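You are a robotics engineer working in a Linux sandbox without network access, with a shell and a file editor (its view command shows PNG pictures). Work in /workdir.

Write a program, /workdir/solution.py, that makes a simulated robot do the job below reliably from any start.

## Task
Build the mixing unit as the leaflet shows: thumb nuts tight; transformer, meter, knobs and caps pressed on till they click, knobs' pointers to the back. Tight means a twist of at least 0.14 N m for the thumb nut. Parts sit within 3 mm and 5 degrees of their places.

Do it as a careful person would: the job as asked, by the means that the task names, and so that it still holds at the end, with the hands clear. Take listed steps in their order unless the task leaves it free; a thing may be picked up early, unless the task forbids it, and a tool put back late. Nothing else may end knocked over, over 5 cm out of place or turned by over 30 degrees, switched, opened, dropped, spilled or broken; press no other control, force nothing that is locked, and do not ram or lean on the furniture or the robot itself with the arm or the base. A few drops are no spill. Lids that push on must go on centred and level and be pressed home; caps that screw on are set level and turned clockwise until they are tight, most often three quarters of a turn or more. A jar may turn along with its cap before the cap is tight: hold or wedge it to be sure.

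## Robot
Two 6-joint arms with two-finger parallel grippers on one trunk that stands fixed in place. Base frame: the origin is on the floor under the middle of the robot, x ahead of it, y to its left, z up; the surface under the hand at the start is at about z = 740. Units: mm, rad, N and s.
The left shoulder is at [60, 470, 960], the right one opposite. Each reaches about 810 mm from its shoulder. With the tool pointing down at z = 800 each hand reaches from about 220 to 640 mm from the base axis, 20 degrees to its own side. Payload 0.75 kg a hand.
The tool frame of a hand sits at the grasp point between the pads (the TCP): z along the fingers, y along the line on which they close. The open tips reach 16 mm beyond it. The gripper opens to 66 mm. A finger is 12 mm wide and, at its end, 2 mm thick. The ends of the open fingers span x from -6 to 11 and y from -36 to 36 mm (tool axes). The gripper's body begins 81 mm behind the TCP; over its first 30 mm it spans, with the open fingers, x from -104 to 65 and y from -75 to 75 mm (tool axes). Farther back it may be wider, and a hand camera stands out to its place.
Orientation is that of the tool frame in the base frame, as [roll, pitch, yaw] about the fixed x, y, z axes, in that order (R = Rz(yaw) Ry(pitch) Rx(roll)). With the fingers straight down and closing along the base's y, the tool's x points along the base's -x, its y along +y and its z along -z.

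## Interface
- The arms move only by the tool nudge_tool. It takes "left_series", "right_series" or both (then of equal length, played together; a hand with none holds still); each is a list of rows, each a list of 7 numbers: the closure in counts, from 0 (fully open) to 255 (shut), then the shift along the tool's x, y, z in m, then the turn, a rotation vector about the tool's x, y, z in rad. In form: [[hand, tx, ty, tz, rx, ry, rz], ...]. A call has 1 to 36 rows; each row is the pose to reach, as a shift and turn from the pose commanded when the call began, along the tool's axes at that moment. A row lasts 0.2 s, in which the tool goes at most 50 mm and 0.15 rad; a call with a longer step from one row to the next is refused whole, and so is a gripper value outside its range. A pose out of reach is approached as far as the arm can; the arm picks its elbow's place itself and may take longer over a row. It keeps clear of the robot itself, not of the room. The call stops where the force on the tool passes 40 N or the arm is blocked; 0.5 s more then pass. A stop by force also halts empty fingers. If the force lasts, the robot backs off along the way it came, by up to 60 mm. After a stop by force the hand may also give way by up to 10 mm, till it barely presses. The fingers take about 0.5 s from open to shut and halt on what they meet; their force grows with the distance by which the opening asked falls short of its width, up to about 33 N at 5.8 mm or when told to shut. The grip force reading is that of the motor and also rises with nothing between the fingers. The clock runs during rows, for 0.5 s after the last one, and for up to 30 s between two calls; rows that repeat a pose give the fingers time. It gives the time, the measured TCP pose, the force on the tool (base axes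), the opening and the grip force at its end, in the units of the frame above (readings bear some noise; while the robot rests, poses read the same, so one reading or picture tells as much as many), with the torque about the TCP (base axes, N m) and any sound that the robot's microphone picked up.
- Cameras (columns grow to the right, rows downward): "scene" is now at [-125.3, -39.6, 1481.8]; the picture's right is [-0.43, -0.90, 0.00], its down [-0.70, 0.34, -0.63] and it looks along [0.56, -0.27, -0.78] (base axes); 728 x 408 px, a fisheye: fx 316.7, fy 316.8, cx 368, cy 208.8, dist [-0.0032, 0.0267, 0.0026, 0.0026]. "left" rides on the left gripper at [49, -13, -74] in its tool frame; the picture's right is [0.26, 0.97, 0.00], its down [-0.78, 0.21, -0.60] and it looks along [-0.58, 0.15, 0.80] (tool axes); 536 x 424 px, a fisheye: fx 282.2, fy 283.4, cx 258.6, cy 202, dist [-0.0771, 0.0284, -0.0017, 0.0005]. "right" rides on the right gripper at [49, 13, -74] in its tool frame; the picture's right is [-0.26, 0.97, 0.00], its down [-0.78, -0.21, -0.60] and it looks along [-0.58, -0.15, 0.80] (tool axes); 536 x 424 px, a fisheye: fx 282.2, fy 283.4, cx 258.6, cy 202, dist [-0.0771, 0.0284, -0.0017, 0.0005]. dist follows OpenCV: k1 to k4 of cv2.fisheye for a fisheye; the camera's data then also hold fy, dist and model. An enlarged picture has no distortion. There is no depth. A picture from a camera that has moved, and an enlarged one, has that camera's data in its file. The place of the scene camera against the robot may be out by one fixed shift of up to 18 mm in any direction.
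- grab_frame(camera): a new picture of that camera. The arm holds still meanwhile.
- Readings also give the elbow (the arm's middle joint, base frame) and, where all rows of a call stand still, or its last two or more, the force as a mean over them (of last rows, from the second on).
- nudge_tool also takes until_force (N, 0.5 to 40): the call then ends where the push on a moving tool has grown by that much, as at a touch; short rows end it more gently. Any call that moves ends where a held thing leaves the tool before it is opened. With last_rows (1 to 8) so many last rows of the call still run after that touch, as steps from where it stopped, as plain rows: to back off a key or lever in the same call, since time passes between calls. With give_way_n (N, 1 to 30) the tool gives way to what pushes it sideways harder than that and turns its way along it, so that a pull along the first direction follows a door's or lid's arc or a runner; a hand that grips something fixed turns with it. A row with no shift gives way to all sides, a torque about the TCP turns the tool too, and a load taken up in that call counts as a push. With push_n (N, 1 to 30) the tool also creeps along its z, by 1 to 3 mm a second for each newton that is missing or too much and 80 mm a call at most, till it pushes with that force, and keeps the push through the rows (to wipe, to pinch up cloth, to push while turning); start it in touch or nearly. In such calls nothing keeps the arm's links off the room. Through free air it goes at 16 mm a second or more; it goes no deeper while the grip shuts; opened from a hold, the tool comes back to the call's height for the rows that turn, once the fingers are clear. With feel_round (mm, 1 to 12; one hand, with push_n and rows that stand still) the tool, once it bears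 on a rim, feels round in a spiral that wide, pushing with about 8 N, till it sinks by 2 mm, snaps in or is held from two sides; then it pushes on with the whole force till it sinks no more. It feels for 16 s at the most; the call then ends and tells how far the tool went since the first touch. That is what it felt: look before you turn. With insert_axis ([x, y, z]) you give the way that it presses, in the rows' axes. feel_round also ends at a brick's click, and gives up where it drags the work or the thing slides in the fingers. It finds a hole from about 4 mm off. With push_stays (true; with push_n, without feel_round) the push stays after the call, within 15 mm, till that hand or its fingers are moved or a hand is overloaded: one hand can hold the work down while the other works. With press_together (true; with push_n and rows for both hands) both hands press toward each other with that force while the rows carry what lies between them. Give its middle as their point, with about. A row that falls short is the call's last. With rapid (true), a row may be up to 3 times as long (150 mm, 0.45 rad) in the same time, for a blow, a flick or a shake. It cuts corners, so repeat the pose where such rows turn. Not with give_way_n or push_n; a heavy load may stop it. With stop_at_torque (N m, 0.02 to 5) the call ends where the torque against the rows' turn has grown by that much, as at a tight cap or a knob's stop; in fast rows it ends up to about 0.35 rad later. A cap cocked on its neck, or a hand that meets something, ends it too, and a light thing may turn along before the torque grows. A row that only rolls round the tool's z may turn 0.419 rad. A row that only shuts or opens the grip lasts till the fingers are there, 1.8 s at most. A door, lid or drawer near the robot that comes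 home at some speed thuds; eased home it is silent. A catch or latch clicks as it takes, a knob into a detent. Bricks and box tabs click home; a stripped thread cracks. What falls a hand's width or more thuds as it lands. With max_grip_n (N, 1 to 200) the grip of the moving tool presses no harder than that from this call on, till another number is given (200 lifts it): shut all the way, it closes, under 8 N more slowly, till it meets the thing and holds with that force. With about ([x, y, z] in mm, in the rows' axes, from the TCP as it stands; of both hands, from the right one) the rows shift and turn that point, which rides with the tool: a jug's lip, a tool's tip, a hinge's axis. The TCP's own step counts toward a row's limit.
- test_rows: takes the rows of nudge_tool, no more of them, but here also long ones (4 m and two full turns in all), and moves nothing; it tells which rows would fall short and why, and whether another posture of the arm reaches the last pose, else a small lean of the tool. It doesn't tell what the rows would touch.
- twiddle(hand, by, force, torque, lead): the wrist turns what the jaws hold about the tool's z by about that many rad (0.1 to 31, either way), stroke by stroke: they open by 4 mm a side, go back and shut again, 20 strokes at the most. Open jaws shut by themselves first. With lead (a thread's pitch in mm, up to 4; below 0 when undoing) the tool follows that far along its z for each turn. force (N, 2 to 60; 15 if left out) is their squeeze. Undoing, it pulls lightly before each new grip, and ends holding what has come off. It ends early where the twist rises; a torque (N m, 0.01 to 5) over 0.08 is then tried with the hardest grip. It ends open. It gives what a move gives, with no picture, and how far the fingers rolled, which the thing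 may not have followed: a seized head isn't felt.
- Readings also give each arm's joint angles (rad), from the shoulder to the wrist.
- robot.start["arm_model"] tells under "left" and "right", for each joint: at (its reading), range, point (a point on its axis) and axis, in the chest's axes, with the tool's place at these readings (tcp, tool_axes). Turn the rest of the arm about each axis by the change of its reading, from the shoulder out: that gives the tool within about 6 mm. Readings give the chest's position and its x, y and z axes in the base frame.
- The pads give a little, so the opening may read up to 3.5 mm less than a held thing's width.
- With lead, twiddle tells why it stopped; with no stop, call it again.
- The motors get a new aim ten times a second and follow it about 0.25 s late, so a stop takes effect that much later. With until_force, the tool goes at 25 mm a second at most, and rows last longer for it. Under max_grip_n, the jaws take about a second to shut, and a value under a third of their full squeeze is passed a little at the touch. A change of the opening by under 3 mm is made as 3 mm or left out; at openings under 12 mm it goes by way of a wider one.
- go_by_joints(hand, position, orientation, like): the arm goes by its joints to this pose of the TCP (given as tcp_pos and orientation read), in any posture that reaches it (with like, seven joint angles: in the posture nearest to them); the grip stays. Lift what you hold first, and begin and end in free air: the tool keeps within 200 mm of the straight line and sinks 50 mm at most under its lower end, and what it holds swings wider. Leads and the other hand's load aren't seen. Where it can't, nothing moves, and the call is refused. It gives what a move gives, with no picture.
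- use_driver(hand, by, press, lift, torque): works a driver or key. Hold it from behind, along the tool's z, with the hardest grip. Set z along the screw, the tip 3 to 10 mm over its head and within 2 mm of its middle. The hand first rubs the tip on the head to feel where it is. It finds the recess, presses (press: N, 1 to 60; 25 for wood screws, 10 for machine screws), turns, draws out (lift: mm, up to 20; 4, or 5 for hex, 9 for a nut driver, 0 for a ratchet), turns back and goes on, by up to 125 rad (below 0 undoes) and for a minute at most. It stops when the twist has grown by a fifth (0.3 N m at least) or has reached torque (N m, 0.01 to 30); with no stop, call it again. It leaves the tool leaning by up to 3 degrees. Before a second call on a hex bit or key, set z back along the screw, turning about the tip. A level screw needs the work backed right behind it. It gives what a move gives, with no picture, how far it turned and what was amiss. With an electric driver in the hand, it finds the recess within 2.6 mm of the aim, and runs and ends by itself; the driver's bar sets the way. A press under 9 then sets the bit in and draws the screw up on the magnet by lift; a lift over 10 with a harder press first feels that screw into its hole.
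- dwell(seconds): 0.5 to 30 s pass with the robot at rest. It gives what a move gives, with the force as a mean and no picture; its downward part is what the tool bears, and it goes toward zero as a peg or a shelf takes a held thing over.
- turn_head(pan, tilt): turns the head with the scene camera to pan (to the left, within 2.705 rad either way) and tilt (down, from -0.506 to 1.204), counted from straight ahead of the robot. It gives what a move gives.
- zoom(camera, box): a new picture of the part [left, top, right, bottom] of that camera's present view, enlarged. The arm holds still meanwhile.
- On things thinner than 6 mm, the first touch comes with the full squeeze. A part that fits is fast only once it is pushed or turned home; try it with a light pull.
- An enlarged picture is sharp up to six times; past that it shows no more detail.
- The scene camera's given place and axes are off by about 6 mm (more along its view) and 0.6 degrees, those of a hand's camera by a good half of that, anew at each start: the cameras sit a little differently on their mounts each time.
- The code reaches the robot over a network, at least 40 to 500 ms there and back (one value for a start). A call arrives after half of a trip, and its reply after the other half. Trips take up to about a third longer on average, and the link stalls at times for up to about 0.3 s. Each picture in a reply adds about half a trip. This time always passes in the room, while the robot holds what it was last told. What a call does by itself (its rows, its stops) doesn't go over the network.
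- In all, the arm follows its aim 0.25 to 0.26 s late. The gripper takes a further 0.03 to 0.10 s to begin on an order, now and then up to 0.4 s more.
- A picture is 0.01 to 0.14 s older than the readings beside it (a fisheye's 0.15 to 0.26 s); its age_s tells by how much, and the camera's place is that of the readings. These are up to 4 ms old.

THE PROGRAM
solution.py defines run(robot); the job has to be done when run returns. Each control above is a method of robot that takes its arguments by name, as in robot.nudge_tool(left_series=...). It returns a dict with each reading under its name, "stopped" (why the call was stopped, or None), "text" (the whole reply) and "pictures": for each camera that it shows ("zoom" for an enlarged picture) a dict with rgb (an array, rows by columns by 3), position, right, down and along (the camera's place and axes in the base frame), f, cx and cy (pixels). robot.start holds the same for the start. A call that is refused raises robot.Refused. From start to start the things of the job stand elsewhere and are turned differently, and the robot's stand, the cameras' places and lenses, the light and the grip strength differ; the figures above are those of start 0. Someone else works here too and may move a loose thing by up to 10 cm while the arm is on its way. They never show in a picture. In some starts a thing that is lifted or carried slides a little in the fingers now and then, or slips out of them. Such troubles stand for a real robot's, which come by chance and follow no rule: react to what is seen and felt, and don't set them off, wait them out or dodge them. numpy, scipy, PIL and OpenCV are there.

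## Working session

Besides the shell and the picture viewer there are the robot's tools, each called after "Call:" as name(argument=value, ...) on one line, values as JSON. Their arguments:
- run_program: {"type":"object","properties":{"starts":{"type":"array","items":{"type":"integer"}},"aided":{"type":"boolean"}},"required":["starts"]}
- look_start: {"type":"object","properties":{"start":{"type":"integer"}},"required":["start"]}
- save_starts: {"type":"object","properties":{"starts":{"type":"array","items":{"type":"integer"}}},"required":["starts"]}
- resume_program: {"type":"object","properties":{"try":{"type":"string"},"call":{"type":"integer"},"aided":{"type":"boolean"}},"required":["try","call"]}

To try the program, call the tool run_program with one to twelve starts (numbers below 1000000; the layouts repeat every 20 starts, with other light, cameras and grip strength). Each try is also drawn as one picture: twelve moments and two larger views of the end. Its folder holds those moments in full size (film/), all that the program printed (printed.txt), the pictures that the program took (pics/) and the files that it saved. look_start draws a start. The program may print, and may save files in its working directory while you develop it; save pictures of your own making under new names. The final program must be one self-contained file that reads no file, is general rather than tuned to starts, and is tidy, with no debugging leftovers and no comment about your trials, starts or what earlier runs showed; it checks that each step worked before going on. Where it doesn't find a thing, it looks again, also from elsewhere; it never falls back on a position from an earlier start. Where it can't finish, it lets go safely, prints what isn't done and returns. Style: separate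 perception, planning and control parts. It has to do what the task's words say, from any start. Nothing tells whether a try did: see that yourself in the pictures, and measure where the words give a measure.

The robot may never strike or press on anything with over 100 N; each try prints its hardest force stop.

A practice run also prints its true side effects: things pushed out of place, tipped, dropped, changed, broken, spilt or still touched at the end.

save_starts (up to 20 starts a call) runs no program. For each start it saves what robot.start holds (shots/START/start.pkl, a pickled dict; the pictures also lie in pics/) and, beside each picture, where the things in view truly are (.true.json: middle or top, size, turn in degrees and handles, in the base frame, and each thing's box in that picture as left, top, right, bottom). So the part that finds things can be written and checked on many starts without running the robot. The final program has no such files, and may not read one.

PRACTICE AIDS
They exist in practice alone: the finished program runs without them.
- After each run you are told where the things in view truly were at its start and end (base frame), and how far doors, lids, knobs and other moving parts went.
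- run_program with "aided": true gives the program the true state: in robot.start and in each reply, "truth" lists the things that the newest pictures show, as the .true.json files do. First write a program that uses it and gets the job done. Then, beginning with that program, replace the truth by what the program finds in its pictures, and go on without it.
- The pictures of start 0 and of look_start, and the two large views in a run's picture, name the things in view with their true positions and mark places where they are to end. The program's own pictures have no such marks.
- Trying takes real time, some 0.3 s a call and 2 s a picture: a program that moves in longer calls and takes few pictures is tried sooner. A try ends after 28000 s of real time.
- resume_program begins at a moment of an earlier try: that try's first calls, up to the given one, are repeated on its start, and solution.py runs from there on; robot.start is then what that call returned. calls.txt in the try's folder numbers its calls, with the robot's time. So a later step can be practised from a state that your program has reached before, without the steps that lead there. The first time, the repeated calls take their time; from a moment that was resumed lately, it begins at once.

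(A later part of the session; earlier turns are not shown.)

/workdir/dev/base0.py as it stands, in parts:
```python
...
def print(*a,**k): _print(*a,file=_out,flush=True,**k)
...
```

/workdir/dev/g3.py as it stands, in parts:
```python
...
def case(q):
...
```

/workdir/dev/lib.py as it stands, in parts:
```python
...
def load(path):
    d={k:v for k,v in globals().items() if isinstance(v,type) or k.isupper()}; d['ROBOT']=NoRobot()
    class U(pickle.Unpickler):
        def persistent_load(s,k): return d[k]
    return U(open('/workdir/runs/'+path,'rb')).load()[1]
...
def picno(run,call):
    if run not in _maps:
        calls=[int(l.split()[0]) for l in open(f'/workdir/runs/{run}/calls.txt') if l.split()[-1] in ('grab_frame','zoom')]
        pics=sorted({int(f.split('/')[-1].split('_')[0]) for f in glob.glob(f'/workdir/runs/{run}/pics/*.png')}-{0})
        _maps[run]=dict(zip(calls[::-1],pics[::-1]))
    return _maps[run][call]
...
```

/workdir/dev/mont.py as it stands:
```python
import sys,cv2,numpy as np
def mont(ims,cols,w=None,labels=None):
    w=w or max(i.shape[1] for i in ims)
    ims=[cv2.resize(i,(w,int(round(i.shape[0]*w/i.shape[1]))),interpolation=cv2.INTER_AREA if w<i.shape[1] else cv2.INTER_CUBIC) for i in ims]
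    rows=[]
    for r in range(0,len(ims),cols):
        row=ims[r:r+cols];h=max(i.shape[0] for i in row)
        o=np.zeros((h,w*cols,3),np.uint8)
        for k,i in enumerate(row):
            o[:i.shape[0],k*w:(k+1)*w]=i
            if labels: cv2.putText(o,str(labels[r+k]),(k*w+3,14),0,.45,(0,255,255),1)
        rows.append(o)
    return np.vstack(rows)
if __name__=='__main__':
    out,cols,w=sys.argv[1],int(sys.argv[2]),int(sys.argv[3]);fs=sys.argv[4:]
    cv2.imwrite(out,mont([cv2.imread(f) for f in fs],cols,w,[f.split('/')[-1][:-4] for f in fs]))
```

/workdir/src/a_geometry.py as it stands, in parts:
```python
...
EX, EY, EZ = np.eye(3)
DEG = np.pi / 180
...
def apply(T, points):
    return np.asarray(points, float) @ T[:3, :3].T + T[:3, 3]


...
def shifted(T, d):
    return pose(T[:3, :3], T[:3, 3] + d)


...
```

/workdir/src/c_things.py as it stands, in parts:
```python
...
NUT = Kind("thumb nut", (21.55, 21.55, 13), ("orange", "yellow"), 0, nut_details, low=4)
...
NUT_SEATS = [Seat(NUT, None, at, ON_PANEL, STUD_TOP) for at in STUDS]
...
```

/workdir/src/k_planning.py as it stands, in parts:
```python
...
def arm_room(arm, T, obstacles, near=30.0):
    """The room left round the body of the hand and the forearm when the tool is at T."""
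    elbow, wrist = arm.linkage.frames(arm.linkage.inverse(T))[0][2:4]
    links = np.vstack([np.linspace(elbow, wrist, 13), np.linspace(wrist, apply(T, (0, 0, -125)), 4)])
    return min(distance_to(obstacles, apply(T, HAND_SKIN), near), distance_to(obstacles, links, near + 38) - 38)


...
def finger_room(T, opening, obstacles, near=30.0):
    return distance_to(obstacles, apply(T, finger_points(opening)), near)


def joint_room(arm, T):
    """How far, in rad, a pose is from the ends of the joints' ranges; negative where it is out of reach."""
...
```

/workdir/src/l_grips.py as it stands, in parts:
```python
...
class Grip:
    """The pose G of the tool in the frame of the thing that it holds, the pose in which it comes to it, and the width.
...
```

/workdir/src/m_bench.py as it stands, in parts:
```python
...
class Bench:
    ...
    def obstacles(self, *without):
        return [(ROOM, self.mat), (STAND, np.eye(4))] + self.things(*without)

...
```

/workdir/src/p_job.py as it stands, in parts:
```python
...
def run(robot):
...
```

View /tmp/r65.png

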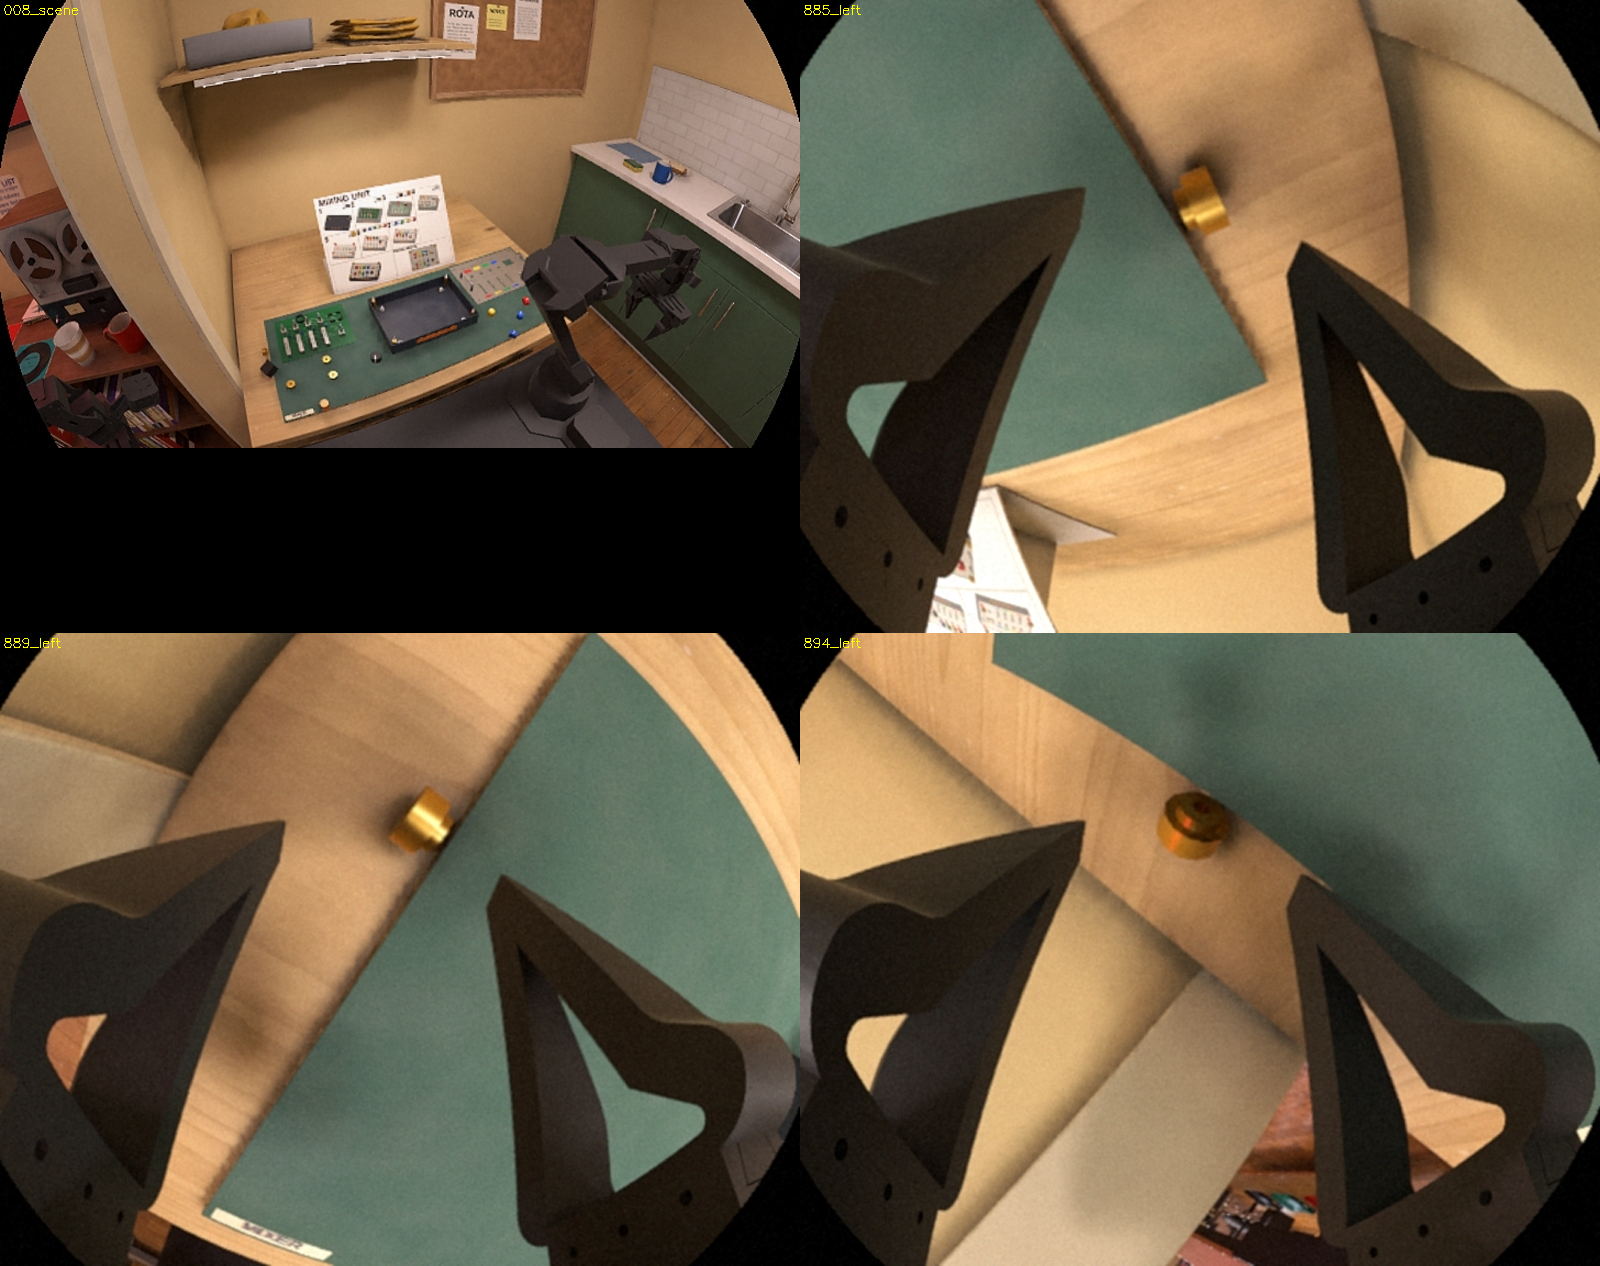

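```bash
cd /workdir && cat dev/slips.py | head -30; python3 dev/slips.py '03[3456]' | cut -c1-260 | tail -24; grep -n "STEP 1[0-4]\|   dip\|seat \|withheld" runs/036_start171/out.txt | sed -n '/STEP 11/,/STEP 14/p' | cut -c1-150 | grep -v withheld
```

```text
import re,glob,numpy as np,sys
for f in sorted(glob.glob(f'/workdir/runs/{sys.argv[1]}_*/out.txt')):
    step=0;k=None;n=0;ev=[]
    for l in open(f):
        if 'STEP' in l: step=int(l.split()[3])
        if 'at grip' in l: k=0;n+=1
        if ' dip ' in l or ' put ' in l or 'sunk' in l or 'TROUBLE' in l: k=None
        if 'left the tool' in l and step not in (6,7,8,9): ev.append(f'{step}:OUT')
        if ' hold ' in l and k is not None:
            v=np.array(re.findall(r'\[([^\[\]]*)\]',l)[1].split(),float);k+=1
            if k>1 and (np.linalg.norm(v[:3])>0.7 or np.linalg.norm(v[3:])>45): ev.append(f'{step}:{v.round(0).tolist()}')
    print(f.split('/')[-2],n,*ev)
033_start135 0
034_start140 19 11:[0.0, -0.0, -0.0, -3.0, -2.0, -431.0]
034_start141 15
034_start142 8
034_start143 15 2:[-2.0, 0.0, 0.0, -1.0, -7.0, -11.0] 2:[-1.0, 0.0, 0.0, -12.0, -33.0, 1.0] 2:[-1.0, 0.0, 0.0, -16.0, -37.0, -5.0] 5:[0.0, 0.0, 1.0, 4.0, -3.0, 5.0]
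034_start145 8 5:[0.0, 0.0, 0.0, 1.0, 61.0, 14.0]
034_start151 15
035_start162 7 4:[0.0, -0.0, -1.0, 8.0, -14.0, 0.0] 5:OUT
035_start165 8 2:[-1.0, 0.0, 0.0, -29.0, -56.0, 1.0]
035_start166 7 4:OUT 4:[1.0, 0.0, -2.0, -10.0, 57.0, 0.0] 5:[-0.0, 0.0, 0.0, -17.0, -40.0, 17.0] 5:OUT
035_start171 7
036_start162 7 5:[1.0, -1.0, 8.0, -51.0, 83.0, -99.0] 5:OUT
036_start165 13
036_start166 10 4:[1.0, 0.0, -1.0, -10.0, 29.0, 1.0] 5:[0.0, 1.0, 1.0, 3.0, -5.0, 6.0] 6:[1.0, 1.0, 1.0, -10.0, -10.0, -0.0] 7:[0.0, 0.0, 1.0, -1.0, -0.0, 0.0]
036_start171 24
461:[1029 2001s] STEP 11 the red gain knob at [22. 80.]
481:[1079 2065s]     seat 0.84 243 [-1.08 -0.17  0.03] [0.03 0.04 0.12]
489:[1087 2075s]    dip (0, 0) sunk -0.13 [-0.71 -0.6  10.43  4.68  1.44 12.74] [-0.1, -1.2, 4.1]
492:[1092 2082s]     seat 0.83 241 [-1.08 -0.2   0.02] [0.03 0.04 0.12]
500:[1100 2091s]    dip (0, 0) sunk -0.19 [ 0.05 -0.45 10.49  2.35 -1.9   9.02] [0.9, 1.2, 4.4]
509:[1110 2101s]    dip (0.9, 0) sunk -0.36 [-0.59 -1.16 10.66  2.89  0.27 10.03] [-0.8, -1.8, 2.0]
520:[1121 2113s]    dip (-0.9, 0) sunk -0.15 [-1.58 -0.82 10.45 13.87 -2.83  9.43] [0.4, 0.7, 2.3]
529:[1131 2124s]    dip (0, 0.9) sunk -0.19 [-1.17  0.08 10.49  5.02 -2.69  1.15] [-1.2, -1.5, 1.6]
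533:[1136 2131s]    dip (0, -0.9) sunk -0.33 [-0.06 -0.56 10.63  5.    2.41  4.94] [1.6, 1.5, 1.7]
536:[1141 2137s]     seat 0.84 241 [-1.02 -0.18  0.  ] [0.03 0.04 0.13]
542:[1147 2143s]    dip (0, 0) sunk 0.37 [0.01 0.8  9.93 1.13 0.3  1.19] [-0.1, -0.2, 2.7]
549:[1154 2151s]    dip (1.1, 1.1) sunk 2.85 [ 0.14  1.29  7.45  1.88 -1.68  6.45] [1.9, 2.0, -0.1]
558:[1164 2165s] STEP 12 the yellow gain knob at [22. 44.]
568:[1184 2184s]     seat 0.76 234 [-1.03 -0.08 -0.01] [0.04 0.03 0.13]
576:[1192 2193s]    dip (0, 0) sunk -0.07 [-1.01 -0.71 10.37 -8.15  4.17 -2.01] [0.9, 1.0, 1.9]
579:[1196 2198s]     seat 0.75 235 [-0.94 -0.04 -0.  ] [0.04 0.03 0.13]
586:[1203 2204s]    dip (0, 0) sunk -0.1 [-0.94 -1.02 10.4  -3.28  1.54  5.38] [-1.3, -1.2, 0.6]
592:[1209 2211s]    dip (0.9, 0) sunk 0.61 [ 0.14  0.29  9.69  3.52 -5.88 -1.19] [0.0, -0.5, 0.5]
596:[1213 2217s]    dip (-0.9, 0) sunk -0.37 [-2.25 -0.71 10.67 -1.22  6.07  5.22] [0.1, 0.0, 0.6]
607:[1225 2229s]    dip (0, 0.9) sunk 0.86 [-0.07  0.6   9.44  2.53  4.33 -0.7 ] [2.6, 3.2, 0.4]
617:[1235 2239s]    dip (0, -0.9) sunk -0.05 [-0.43 -1.28 10.35  0.39  5.26  6.25] [0.1, 0.7, 5.1]
620:[1240 2244s]     seat 0.79 234 [-0.57  0.05 -0.02] [0.04 0.03 0.13]
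631:[1251 2255s]    dip (0, 0) sunk 2.88 [ 0.47  0.14  7.42 -0.63  9.15 -2.48] [1.7, 1.8, -1.1]
640:[1261 2270s] STEP 13 the green gain knob at [22.  8.]
650:[1281 2289s]     seat 0.83 237 [-0.62  0.19  0.12] [0.04 0.03 0.14]
655:[1286 2294s]    dip (0, 0) sunk 0.88 [ 0.52  0.28  9.42 -2.93  0.04  4.1 ] [1.1, 0.7, 1.1]
658:[1291 2299s]     seat 0.85 236 [-0.48  0.33  0.12] [0.04 0.03 0.13]
667:[1300 2310s]    dip (0, 0) sunk -0.07 [-0.56 -0.39 10.37  3.38  3.13  2.29] [0.5, 0.4, 4.8]
673:[1306 2317s]    dip (0.9, 0) sunk 1.81 [ 0.62 -0.    8.49  0.92  2.12 -2.31] [-1.3, -0.3, 0.8]
683:[1317 2337s] STEP 14 the blue gain knob at [ 22. -28.]
```

```bash
cd /workdir && cat > dev/r8.py <<'E'
exec(open('/workdir/dev/lib.py').read())
j=load('036_start165/s8.ck'); b=j.bench; arm=b.right.arm
print(b.case.T[:3,3], b.mat[:3,3])
point=apply(b.case.T@NUT_SEATS[3].place, NUT.middle)+EZ*1
around=b.obstacles(*b.parts)
for yaw in np.arange(0,360,30)*DEG:
    T=Grip(point,yaw,0.,0.).G
    print(round(yaw/DEG),[round(joint_room(arm,shifted(T,EZ*h)),2) for h in (0,38)],round(finger_room(T,31.5,around),1),[round(arm_room(arm,T,[o]),1) for o in around])
E
python3 dev/r8.py; grep -n "TROUBLE" -B6 runs/036_start165/out.txt | grep -v settle | sed -n '/reach down/,+1p' | head -5 | cut -c1-200;  grep -n "reach down" -B5 runs/036_start165/out.txt | head -8 | cut -c1-220
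```

```text
[ 381.25 -202.99  748.  ] [ 498.59 -193.97  747.99]
0 [np.float64(0.6), np.float64(0.66)] 9.5 [30.0, 30.0, 30.0]
30 [np.float64(0.59), np.float64(0.66)] 9.5 [30.0, 30.0, 30.0]
60 [np.float64(0.59), np.float64(0.65)] 9.5 [30.0, 30.0, 30.0]
90 [np.float64(0.59), np.float64(0.66)] 9.5 [30.0, 30.0, 30.0]
120 [np.float64(0.6), np.float64(0.66)] 9.5 [30.0, 30.0, 30.0]
150 [np.float64(0.6), np.float64(0.66)] 9.5 [30.0, 30.0, 30.0]
180 [np.float64(0.61), np.float64(0.67)] 9.5 [30.0, 30.0, 30.0]
210 [np.float64(0.2), np.float64(0.2)] 9.5 [30.0, 30.0, 30.0]
240 [np.float64(-0.15), np.float64(-0.15)] 9.5 [30.0, 30.0, 30.0]
270 [np.float64(0.38), np.float64(0.38)] 9.5 [30.0, 30.0, 30.0]
300 [np.float64(0.61), np.float64(0.67)] 9.5 [30.0, 30.0, 30.0]
330 [np.float64(0.6), np.float64(0.66)] 9.5 [30.0, 30.0, 30.0]
487:[1211 2447s] TROUBLE the hand can't reach down there
488-[1218 2479s]    refound case 0.64 [-1.69  0.22 -0.03  0.04 -0.01 -0.95]
493:[1223 2497s] TROUBLE the hand can't reach down there
494-[1230 2528s]    refound case 0.64 [-1.52  0.27 -0.03  0.04 -0.01 -1.19]
499:[1234 2541s] TROUBLE the hand can't reach down there
482-[1206 2428s]    refound case 0.64 [ -1.9    1.86  -0.03   0.04  -0.01 -20.07]
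483-[1206 2431s] parts [('blue fader cap', [364.0, -484.0, 756.0], 0), ('red gain knob', [432.0, -535.0, 756.0], 0), ('red fader cap', [444.0, -499.0, 756.0], 0), ('blue gain knob', [329.0, -559.0, 756.0], 0), ('yellow f
484-[1206 2431s] case needs 0
485-[1210 2446s]     sight case [0.82] 1088 [  1.68  -0.21  -1.08   4.94 -30.99   1.07]
486-[1211 2447s]    mounted thumb nut [0.91, 0.91, 0.32] [ -0.6    0.42  -0.4  -10.77  -1.95  -0.34] [([323.0, -81.0, 797.0], [790.0, 804.0], 89.0, 2)]
487:[1211 2447s] TROUBLE the hand can't reach down there
488-[1218 2479s]    refound case 0.64 [-1.69  0.22 -0.03  0.04 -0.01 -0.95]
489-[1218 2482s] parts [('blue fader cap', [364.0, -484.0, 756.0], 0), ('red gain knob', [432.0, -535.0, 756.0], 0), ('red fader cap', [444.0, -499.0, 756.0], 0), ('blue gain knob', [329.0, -559.0, 756.0], 0), ('yellow f
```

```bash
cd /workdir && for r in 036_start162 035_start162 035_start166; do echo $r; sed -n '/STEP 5/,$p' runs/$r/out.txt | grep -v "settle\| parts \[" | cut -c1-170 | head -16; done
```

```text
036_start162
[288 510s] STEP 5 the panel
[288 510s] case needs 0
[288 510s] grip 0.21457475884343807 11.482473916745825
[291 514s]     sight panel [0.98] 610 [-0.29 -0.14  0.13  0.58  1.78  1.04]
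[293 516s]     at grip [-0.32 -0.23 -0.26  0.03 -0.5  -2.94]
[297 524s]     hold 0.91 [ 0.18 -0.54  0.31 21.34 40.27 -6.52] 8.2
[299 527s]     hold 0.93 [ 0.03 -0.06 -0.04  6.91  4.45  4.49] 8.6
[302 543s]     hold 0.27 [  0.65  -0.86   8.34 -50.85  82.51 -98.94] 7.3
[302 543s] TROUBLE the panel is not in the hand as it should be
[304 553s]     hold 0.27 [  0.85  -1.9    5.2  -23.06  88.23 -78.24] 7.3
[305 559s]    >> nudge_tool stopped in row 7 (right hand): the held thing left the tool; the commanded pose is now the measured one
[305 559s] TROUBLE the hand was stopped on its way
[312 595s]    refound case 0.65 [-12.62  13.1   -0.     0.02   0.01 -35.7 ]
[312 605s]    refound panel 0.31 [-157.32  318.56    0.02    0.     -0.01  -99.14]
[312 621s] case needs 0
[312 621s] grip 0.21680532429389351 11.482473916745825
035_start162
[329 540s] STEP 5 the panel
[329 540s] case needs 0
[329 540s] grip 0.2146547867354479 11.482473916745825
[332 543s]     sight panel [0.97] 615 [-0.46 -0.01  0.18  1.51  2.13  1.9 ]
[335 546s]     at grip [ 1.38 -0.81  1.69 -4.87 -3.25 -2.73]
[339 552s]     hold 0.91 [-0.22 -0.53  0.3  24.82 47.    0.98] 8.2
[341 554s]     hold 0.93 [ 0.03 -0.03 -0.02  7.38  8.76  4.99] 8.6
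[344 560s]     hold 0.93 [ 0.08 -0.05 -0.14  0.27  8.38 -1.86] 8.6
[344 560s]     sight case [0.79] 636 [ 0.99 -0.44 -1.61  2.5   2.56 -1.73]
[346 563s]     hold 0.93 [-0.01  0.01 -0.02  0.18  0.48 -0.15] 8.6
[346 563s]     sight case [0.8] 635 [-0.1  -0.2  -1.42  3.25  0.13  1.83]
[353 573s]       withheld 2.81 [1.54 1.19]
[355 578s]     hold 0.91 [ 0.15  0.   -0.03 -0.63  6.37  4.11] 8.6
[355 578s]    dip (0, 0) [ 2.39  1.14 15.17  9.59 -3.18  2.51] [-6.9, -1.9, 15.2]
[357 581s]     hold 0.9 [-0.03  0.03 -0.04  0.36 -0.24  0.67] 8.6
[359 584s]     hold 0.9 [-0.01 -0.02 -0.02 -0.24  1.41 -0.14] 8.6
035_start166
[300 471s] STEP 5 the panel
[300 471s] case needs 0
[300 471s] grip 0.21948645623339091 11.482473916745825
[303 475s]     sight panel [0.96] 582 [-0.35  0.07  0.41  1.92 -0.18  1.55]
[305 476s]     at grip [-0.5   1.35 -0.88  4.66  2.36 -4.03]
[309 482s]     hold 0.88 [-0.07 -0.58  0.01 46.54 36.92 14.97] 8.7
[311 485s]     hold 0.91 [-0.02 -0.04  0.09  2.84  0.04  2.74] 8.7
[313 491s]     hold 0.9 [ 0.02 -0.05 -0.14  2.85  3.3   2.22] 8.7
[313 491s]     sight case [0.75] 585 [-0.03  0.1   0.4  -1.42 -0.94  1.39]
[315 493s]     hold 0.91 [-0.02  0.02 -0.01  0.24  0.75  0.3 ] 8.7
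[315 493s]     sight case [0.73] 570 [ 0.07 -0.85  0.4  -2.13 -2.28  2.14]
[322 502s]       withheld 0.81 [ 1.13 -0.85]
[324 505s]     hold 0.9 [ -0.14   0.15   0.07 -16.54 -40.27  16.77] 8.5
[324 505s]    dip (0, 0) [  2.01  -0.15  13.18  23.44 -33.01 -20.67] [0.0, 0.1, -1.7]
[326 508s]     hold 0.9 [ 0.12 -0.21  0.12 26.93 59.61 -0.42] 8.8
[328 511s]     hold 0.9 [-0.02  0.01  0.1   2.86  7.03  6.85] 8.8
```

```bash
cd /workdir && python3 - <<'E'
exec(open('/workdir/dev/lib.py').read())
import glob
R='036_start162'
fs=[glob.glob(f"/workdir/runs/{R}/pics/{picno(R,c)}_*.png")[0] for c in (297,299,302,304)]
print(fs)
import subprocess; subprocess.run(['python3','dev/mont.py','/tmp/r66.png','2','600',*fs])
E
sed -n '295,306p' runs/036_start162/calls.txt | cut -c1-200; python3 dev/slips.py '0[23]?' | grep -v "^[^ ]* [0-9]*$" | cut -c1-200 | head -12
```

```text
['/workdir/runs/036_start162/pics/332_right.png', '/workdir/runs/036_start162/pics/334_right.png', '/workdir/runs/036_start162/pics/337_right.png', '/workdir/runs/036_start162/pics/339_right.png']
295 557.4 s nudge_tool
296 559.6 s nudge_tool
297 559.8 s grab_frame
298 562.1 s nudge_tool
299 562.4 s grab_frame
300 570.6 s nudge_tool
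301 571.5 s nudge_tool
302 571.7 s grab_frame
303 576.0 s nudge_tool
304 576.3 s grab_frame
305 580.8 s nudge_tool
306 581.8 s go_by_joints
022_start106 1 0:[-1.0, 1.0, 1.0, -20.0, 52.0, -64.0]
027_start106 0 0:OUT
032_start135 11 3:[-1.0, 0.0, 1.0, -17.0, 21.0, -21.0] 5:[-1.0, -2.0, 1.0, -12.0, -45.0, 14.0]
034_start140 19 11:[0.0, -0.0, -0.0, -3.0, -2.0, -431.0]
034_start143 15 2:[-2.0, 0.0, 0.0, -1.0, -7.0, -11.0] 2:[-1.0, 0.0, 0.0, -12.0, -33.0, 1.0] 2:[-1.0, 0.0, 0.0, -16.0, -37.0, -5.0] 5:[0.0, 0.0, 1.0, 4.0, -3.0, 5.0]
034_start145 8 5:[0.0, 0.0, 0.0, 1.0, 61.0, 14.0]
035_start162 7 4:[0.0, -0.0, -1.0, 8.0, -14.0, 0.0] 5:OUT
035_start165 8 2:[-1.0, 0.0, 0.0, -29.0, -56.0, 1.0]
035_start166 7 4:OUT 4:[1.0, 0.0, -2.0, -10.0, 57.0, 0.0] 5:[-0.0, 0.0, 0.0, -17.0, -40.0, 17.0] 5:OUT
036_start162 7 5:[1.0, -1.0, 8.0, -51.0, 83.0, -99.0] 5:OUT
036_start166 10 4:[1.0, 0.0, -1.0, -10.0, 29.0, 1.0] 5:[0.0, 1.0, 1.0, 3.0, -5.0, 6.0] 6:[1.0, 1.0, 1.0, -10.0, -10.0, -0.0] 7:[0.0, 0.0, 1.0, -1.0, -0.0, 0.0]
```

View /tmp/r66.png

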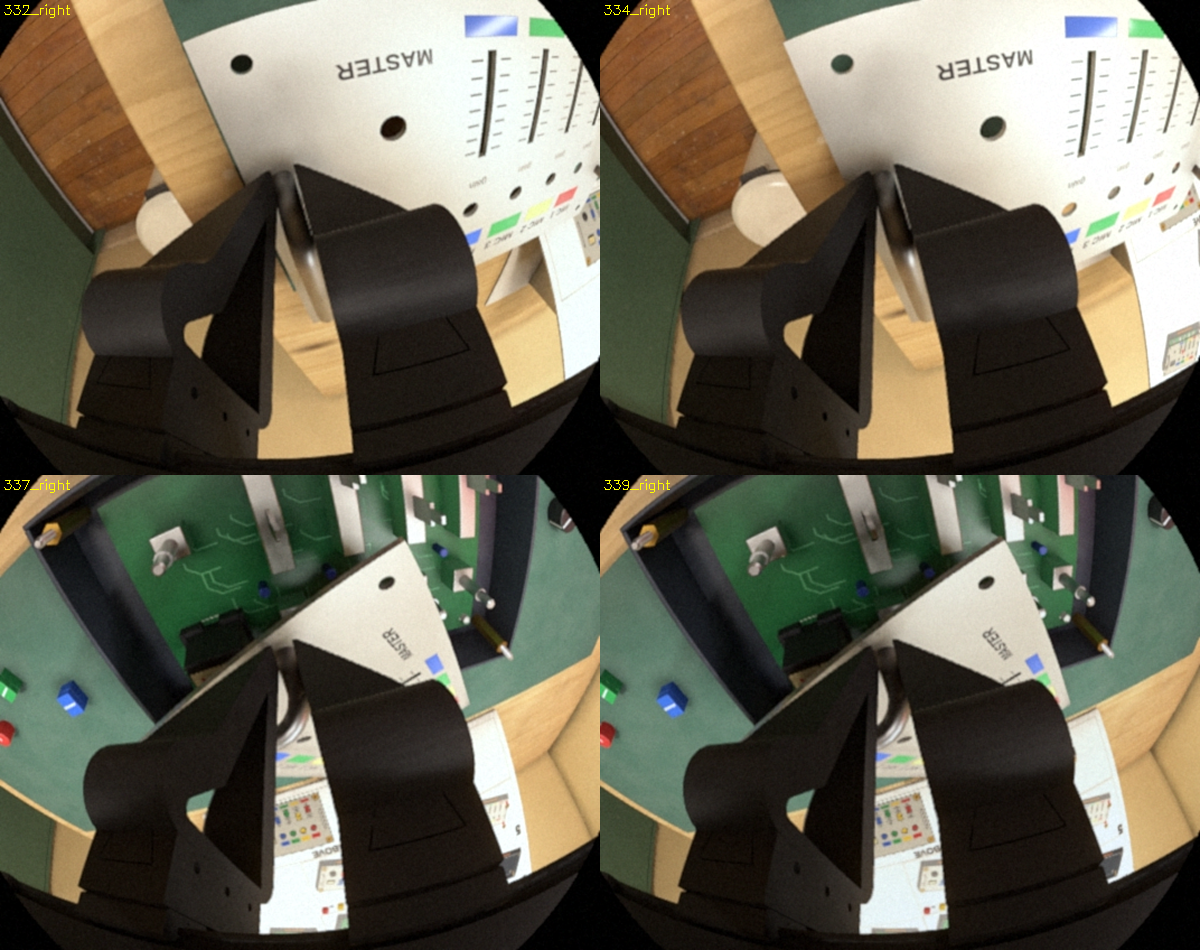

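```bash
cd /workdir && sed -n '/^class Outline/,$p' src/d_vision.py; sed -n '/def sees/,/^$/p' src/d_vision.py; grep -l feel_round dev/*.py
```

```text
class Outline:
    """The edge points of a shape that one picture should show when the shape is at a pose."""

    def __init__(self, shape, T, picture, most=700):
        eye = apply(inv(T), picture.camera[:3, 3])
        points = shape.edge_points(eye)
        facing = shape.rows[:, 6:9]
        ok = ~facing.any(1) | ((unit(eye - points) * facing).sum(1) > 0.1)
        ok[ok] = picture.sees(apply(T, points[ok]))
        index = np.flatnonzero(ok)
        if len(index) > 2 * most:
            index = index[np.linspace(0, len(index) - 1, 2 * most).astype(int)]
        self.index = index[~shape.hides(points[index], eye)]
        self.points = points[self.index]
        self.weights = shape.rows[self.index, 10]
        self.picture = picture
        self.pixels = picture.project(apply(T, self.points))
        ahead = picture.project(apply(T, self.points + 0.1 * shape.rows[self.index, 3:6]))
        self.along = unit(ahead - self.pixels)
        self.lengths = shape.step * np.linalg.norm(np.cross(unit(self.points - eye), shape.rows[self.index, 3:6]), axis=1)
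        self.normals = self.along[:, ::-1] * (1, -1)

    def find_edges(self, reach, keep=3):
        """Looks across the outline for edges: their offsets in pixels and how sure each is, 0 to 1."""
        s = np.arange(-reach - 3, reach + 4, dtype=float)
        across = self.pixels[:, None] + s[:, None] * self.normals[:, None]
        profile = sum(self.picture.sample(across + k * self.along[:, None]) for k in (-2, 0, 2)) / 3
        slopes = (profile[:, 2:] - profile[:, :-2]) / 2
        slope = np.linalg.norm(slopes, axis=2) + 1e-6
        left, mid, right = slope[:, 1:-3], slope[:, 2:-2], slope[:, 3:-1]
        sharpness = np.clip(3.2 - 4 * np.minimum(slope[:, :-4], slope[:, 4:]) / mid, 0.15, 1)
        strength = np.linalg.norm(slopes[:, 2:-2] * 10 / np.sqrt(profile[:, 3:-3] + 10), axis=2)
        strength *= (mid > left) & (mid >= right) & (strength > 0.25 * strength.max(1, keepdims=True))
        offset = s[3:-3] + np.clip((left - right) / (2 * (left - 2 * mid + right) - 1e-6), -0.5, 0.5)
        best = np.argsort(-strength, 1)[:, :keep]
        self.offsets = np.take_along_axis(offset, best, 1)
        self.sureness = np.take_along_axis(sharpness * np.clip((strength / self.picture.grain - 1.5) / 3, 0, 1), best, 1)

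    def misfit(self, T, scale):
        """Distance from each point to the edge that suits it best, and its robust weight."""
        moved = ((self.picture.project(apply(T, self.points)) - self.pixels) * self.normals).sum(1)
        errors = self.offsets - moved[:, None]
        merit = self.sureness * np.maximum(0, 1 - (errors / scale) ** 2) ** 2
        pick = (np.arange(len(moved)), merit.argmax(1))
        return errors[pick], merit[pick]

    def jacobian(self, T, pivot):
        P = apply(T, self.points)
        here = self.picture.project(P)
        G = np.stack([((self.picture.project(P + 0.01 * e) - here) * self.normals).sum(1) * 100
                      for e in np.eye(3)], 1)
        return np.c_[G, np.cross(P - pivot, G)]

    def shift_scores(self, shifts):
        """How well the outline lies on edges of its own direction when slid about in the picture."""
        layer = np.round(np.arctan2(*self.normals.T[::-1]) / np.pi * DIRECTIONS).astype(int) % DIRECTIONS
        x, y = (np.clip(np.round(self.pixels[:, i] + shifts[:, i, None]).astype(int), 0, self.picture.size[i] - 1)
                for i in (0, 1))
        return (self.picture.crests[layer, y, x] - CHANCE) @ (self.weights * self.lengths)


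class Fit:
    """A fitted pose, the share of its outline that lies on edges, and its standard errors."""

    def __init__(self, T, score, count, covariance):
        self.T, self.score, self.count, self.covariance = T, score, count, covariance
        self.sigma = np.sqrt(np.diag(covariance))


def fit_edges(shape, T, pictures, sigma, reaches=(12, 7, 4, 3), pivot=None, prior=None, most=700):
    """Moves the shape till its edges lie on those of the pictures.

    sigma holds the standard errors of the prior pose: three shifts, then three turns about the pivot.
    """
    prior = T if prior is None else prior
    pivot = prior[:3, 3] if pivot is None else pivot
    anchor = apply(inv(prior), pivot)
    stiffness = np.diag(1 / np.asarray(sigma, float) ** 2)
    H = stiffness
    for reach in reaches:
        outlines = [o for o in (Outline(shape, T, p, most) for p in pictures) if len(o.index)]
        if not outlines:
            return Fit(T, 0.0, 0, np.linalg.inv(stiffness))
        for o in outlines:
            o.find_edges(reach)
        for scale in np.maximum(np.array([1.3, 1.0, 0.8, 0.6]) * reach, 1.6):
            pivot = apply(T, anchor)
            H = stiffness.copy()
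            b = -stiffness @ np.r_[pivot - apply(prior, anchor), rotvec(T @ inv(prior))]
            for o in outlines:
                errors, merit = o.misfit(T, scale)
                J = o.jacobian(T, pivot)
                w = merit * o.weights / (0.6 * scale) ** 2
                H += J.T @ (J * w[:, None])
                b += J.T @ (w * errors)
            step = np.linalg.solve(H, b)
            T = shifted(turned(T, rot(step[3:]), pivot), step[:3])
    merit = np.concatenate([o.misfit(T, 3.0)[1] for o in outlines])
    weights = np.concatenate([o.weights for o in outlines])
    return Fit(T, float(merit @ weights / weights.sum()), len(merit), np.linalg.inv(H))


def slide_to_edges(shape, T, picture, reach, keep=3, most=150):
    """Poses near T, turned about the camera, at which the outline lies best on edges."""
    outline = Outline(shape, T, picture, most)
    if len(outline.index) < 10:
        return [T]
    stride = max(1.5, reach / 22)
    steps = np.arange(-reach, reach + 0.1, stride)
    shifts = np.stack(np.meshgrid(steps, steps), -1).reshape(-1, 2)
    scores = cv2.GaussianBlur(outline.shift_scores(shifts).reshape(len(steps), -1), (0, 0), 0.8)
    peaks = np.flatnonzero(scores == cv2.dilate(scores, np.ones((5, 5))))
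    middle = outline.pixels.mean(0)
    return [turned(T, turn_onto(picture.rays(middle), picture.rays(middle + shifts[i])), picture.camera[:3, 3])
            for i in peaks[np.argsort(-scores.ravel()[peaks])][:keep]]


def locate(shape, T, pictures, sigma, reach=10, rolls=(0.0,), pivot=None):
    """The best fit of a shape that lies within about reach pixels of T in the first picture."""
    first = pictures[0]
    view = unit(T[:3, 3] - first.camera[:3, 3])
    fits = [fit_edges(shape, start, [first], sigma, (7, 4, 3), pivot, T, most=300) for roll in rolls
            for start in slide_to_edges(shape, turned(T, rot(view * roll), T[:3, 3]), first, reach, keep=2)]
    return fit_edges(shape, max(fits, key=lambda f: f.score).T, pictures, sigma, (6, 4, 3), pivot, T)


def distinct(poses, keep, shift, turn):
    """The first poses that differ from each other by more than this shift or this turn."""
    kept = []
    for T in poses:
        if len(kept) < keep and all((np.array(gap(T, other)) > (shift, turn)).any() for other in kept):
            kept.append(T)
    return kept


def rectangles_in(picture, level, size, around, span, keep=4, cell=3.0):
    """Level poses at which a rectangle of this size has edges along all of its sides."""
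    n = int(span / cell)
    steps = np.arange(-n, n + 1) * cell
    plan = np.dstack([*np.meshgrid(steps + around[0], steps + around[1]), np.full((len(steps),) * 2, level)])
    pixels = picture.project(plan)
    view = np.sqrt(picture.sample(pixels) + 10).astype(np.float32)
    valid = picture.inside(pixels)[..., None]
    gx, gy = (cv2.Sobel(view, cv2.CV_32F, i, 1 - i) * valid for i in (1, 0))
    tensor = np.dstack([(gx * gx).sum(2), 2 * (gx * gy).sum(2), (gy * gy).sum(2)])
    a, b = (int(round(side / cell / 2)) for side in size)
    found = []
    for yaw in np.arange(-np.pi / 2, np.pi / 2, min(2.0 / max(a, b), 3 * DEG)):
        c, s = np.cos(yaw), np.sin(yaw)
        spin = cv2.getRotationMatrix2D((n, n), yaw / DEG, 1)
        t = cv2.warpAffine(tensor, spin, tensor.shape[:2])
        excess = t @ np.float32([c * c - s * s, 2 * c * s, s * s - c * c])
        ends, sides = (np.minimum(np.sqrt(np.maximum(sign * excess, 0)), 4.0) for sign in (1, -1))
        ends, sides = cv2.blur(ends, (3, 2 * b)), cv2.blur(sides, (2 * a, 3))
        score = np.sqrt(np.maximum([np.roll(ends, a, 1), np.roll(ends, -a, 1),
                                    np.roll(sides, b, 0), np.roll(sides, -b, 0)], 0)).sum(0)
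        for _ in range(keep):
            _, best, _, (column, row) = cv2.minMaxLoc(score)
            found.append((best, pose(rz(yaw), rz(yaw) @ (steps[column], steps[row], 0) + (*around[:2], level))))
            cv2.circle(score, (column, row), 4, 0.0, -1)
    return distinct([T for _, T in sorted(found, key=lambda item: -item[0])], keep, 15, 0.2)


    def sees(self, points):
        """Which points are in the frame and not behind one of the picture's blockers."""
        ok = self.inside(self.project(points))
        for shape, T, margin in self.blockers:
            back = inv(T)
            ok[ok] = ~shape.hides(apply(back, points[ok]), apply(back, self.camera[:3, 3]), margin)
        return ok

    def sees(self, points):
        return self.inside(self.project(points)) & self.source.sees(points)
```

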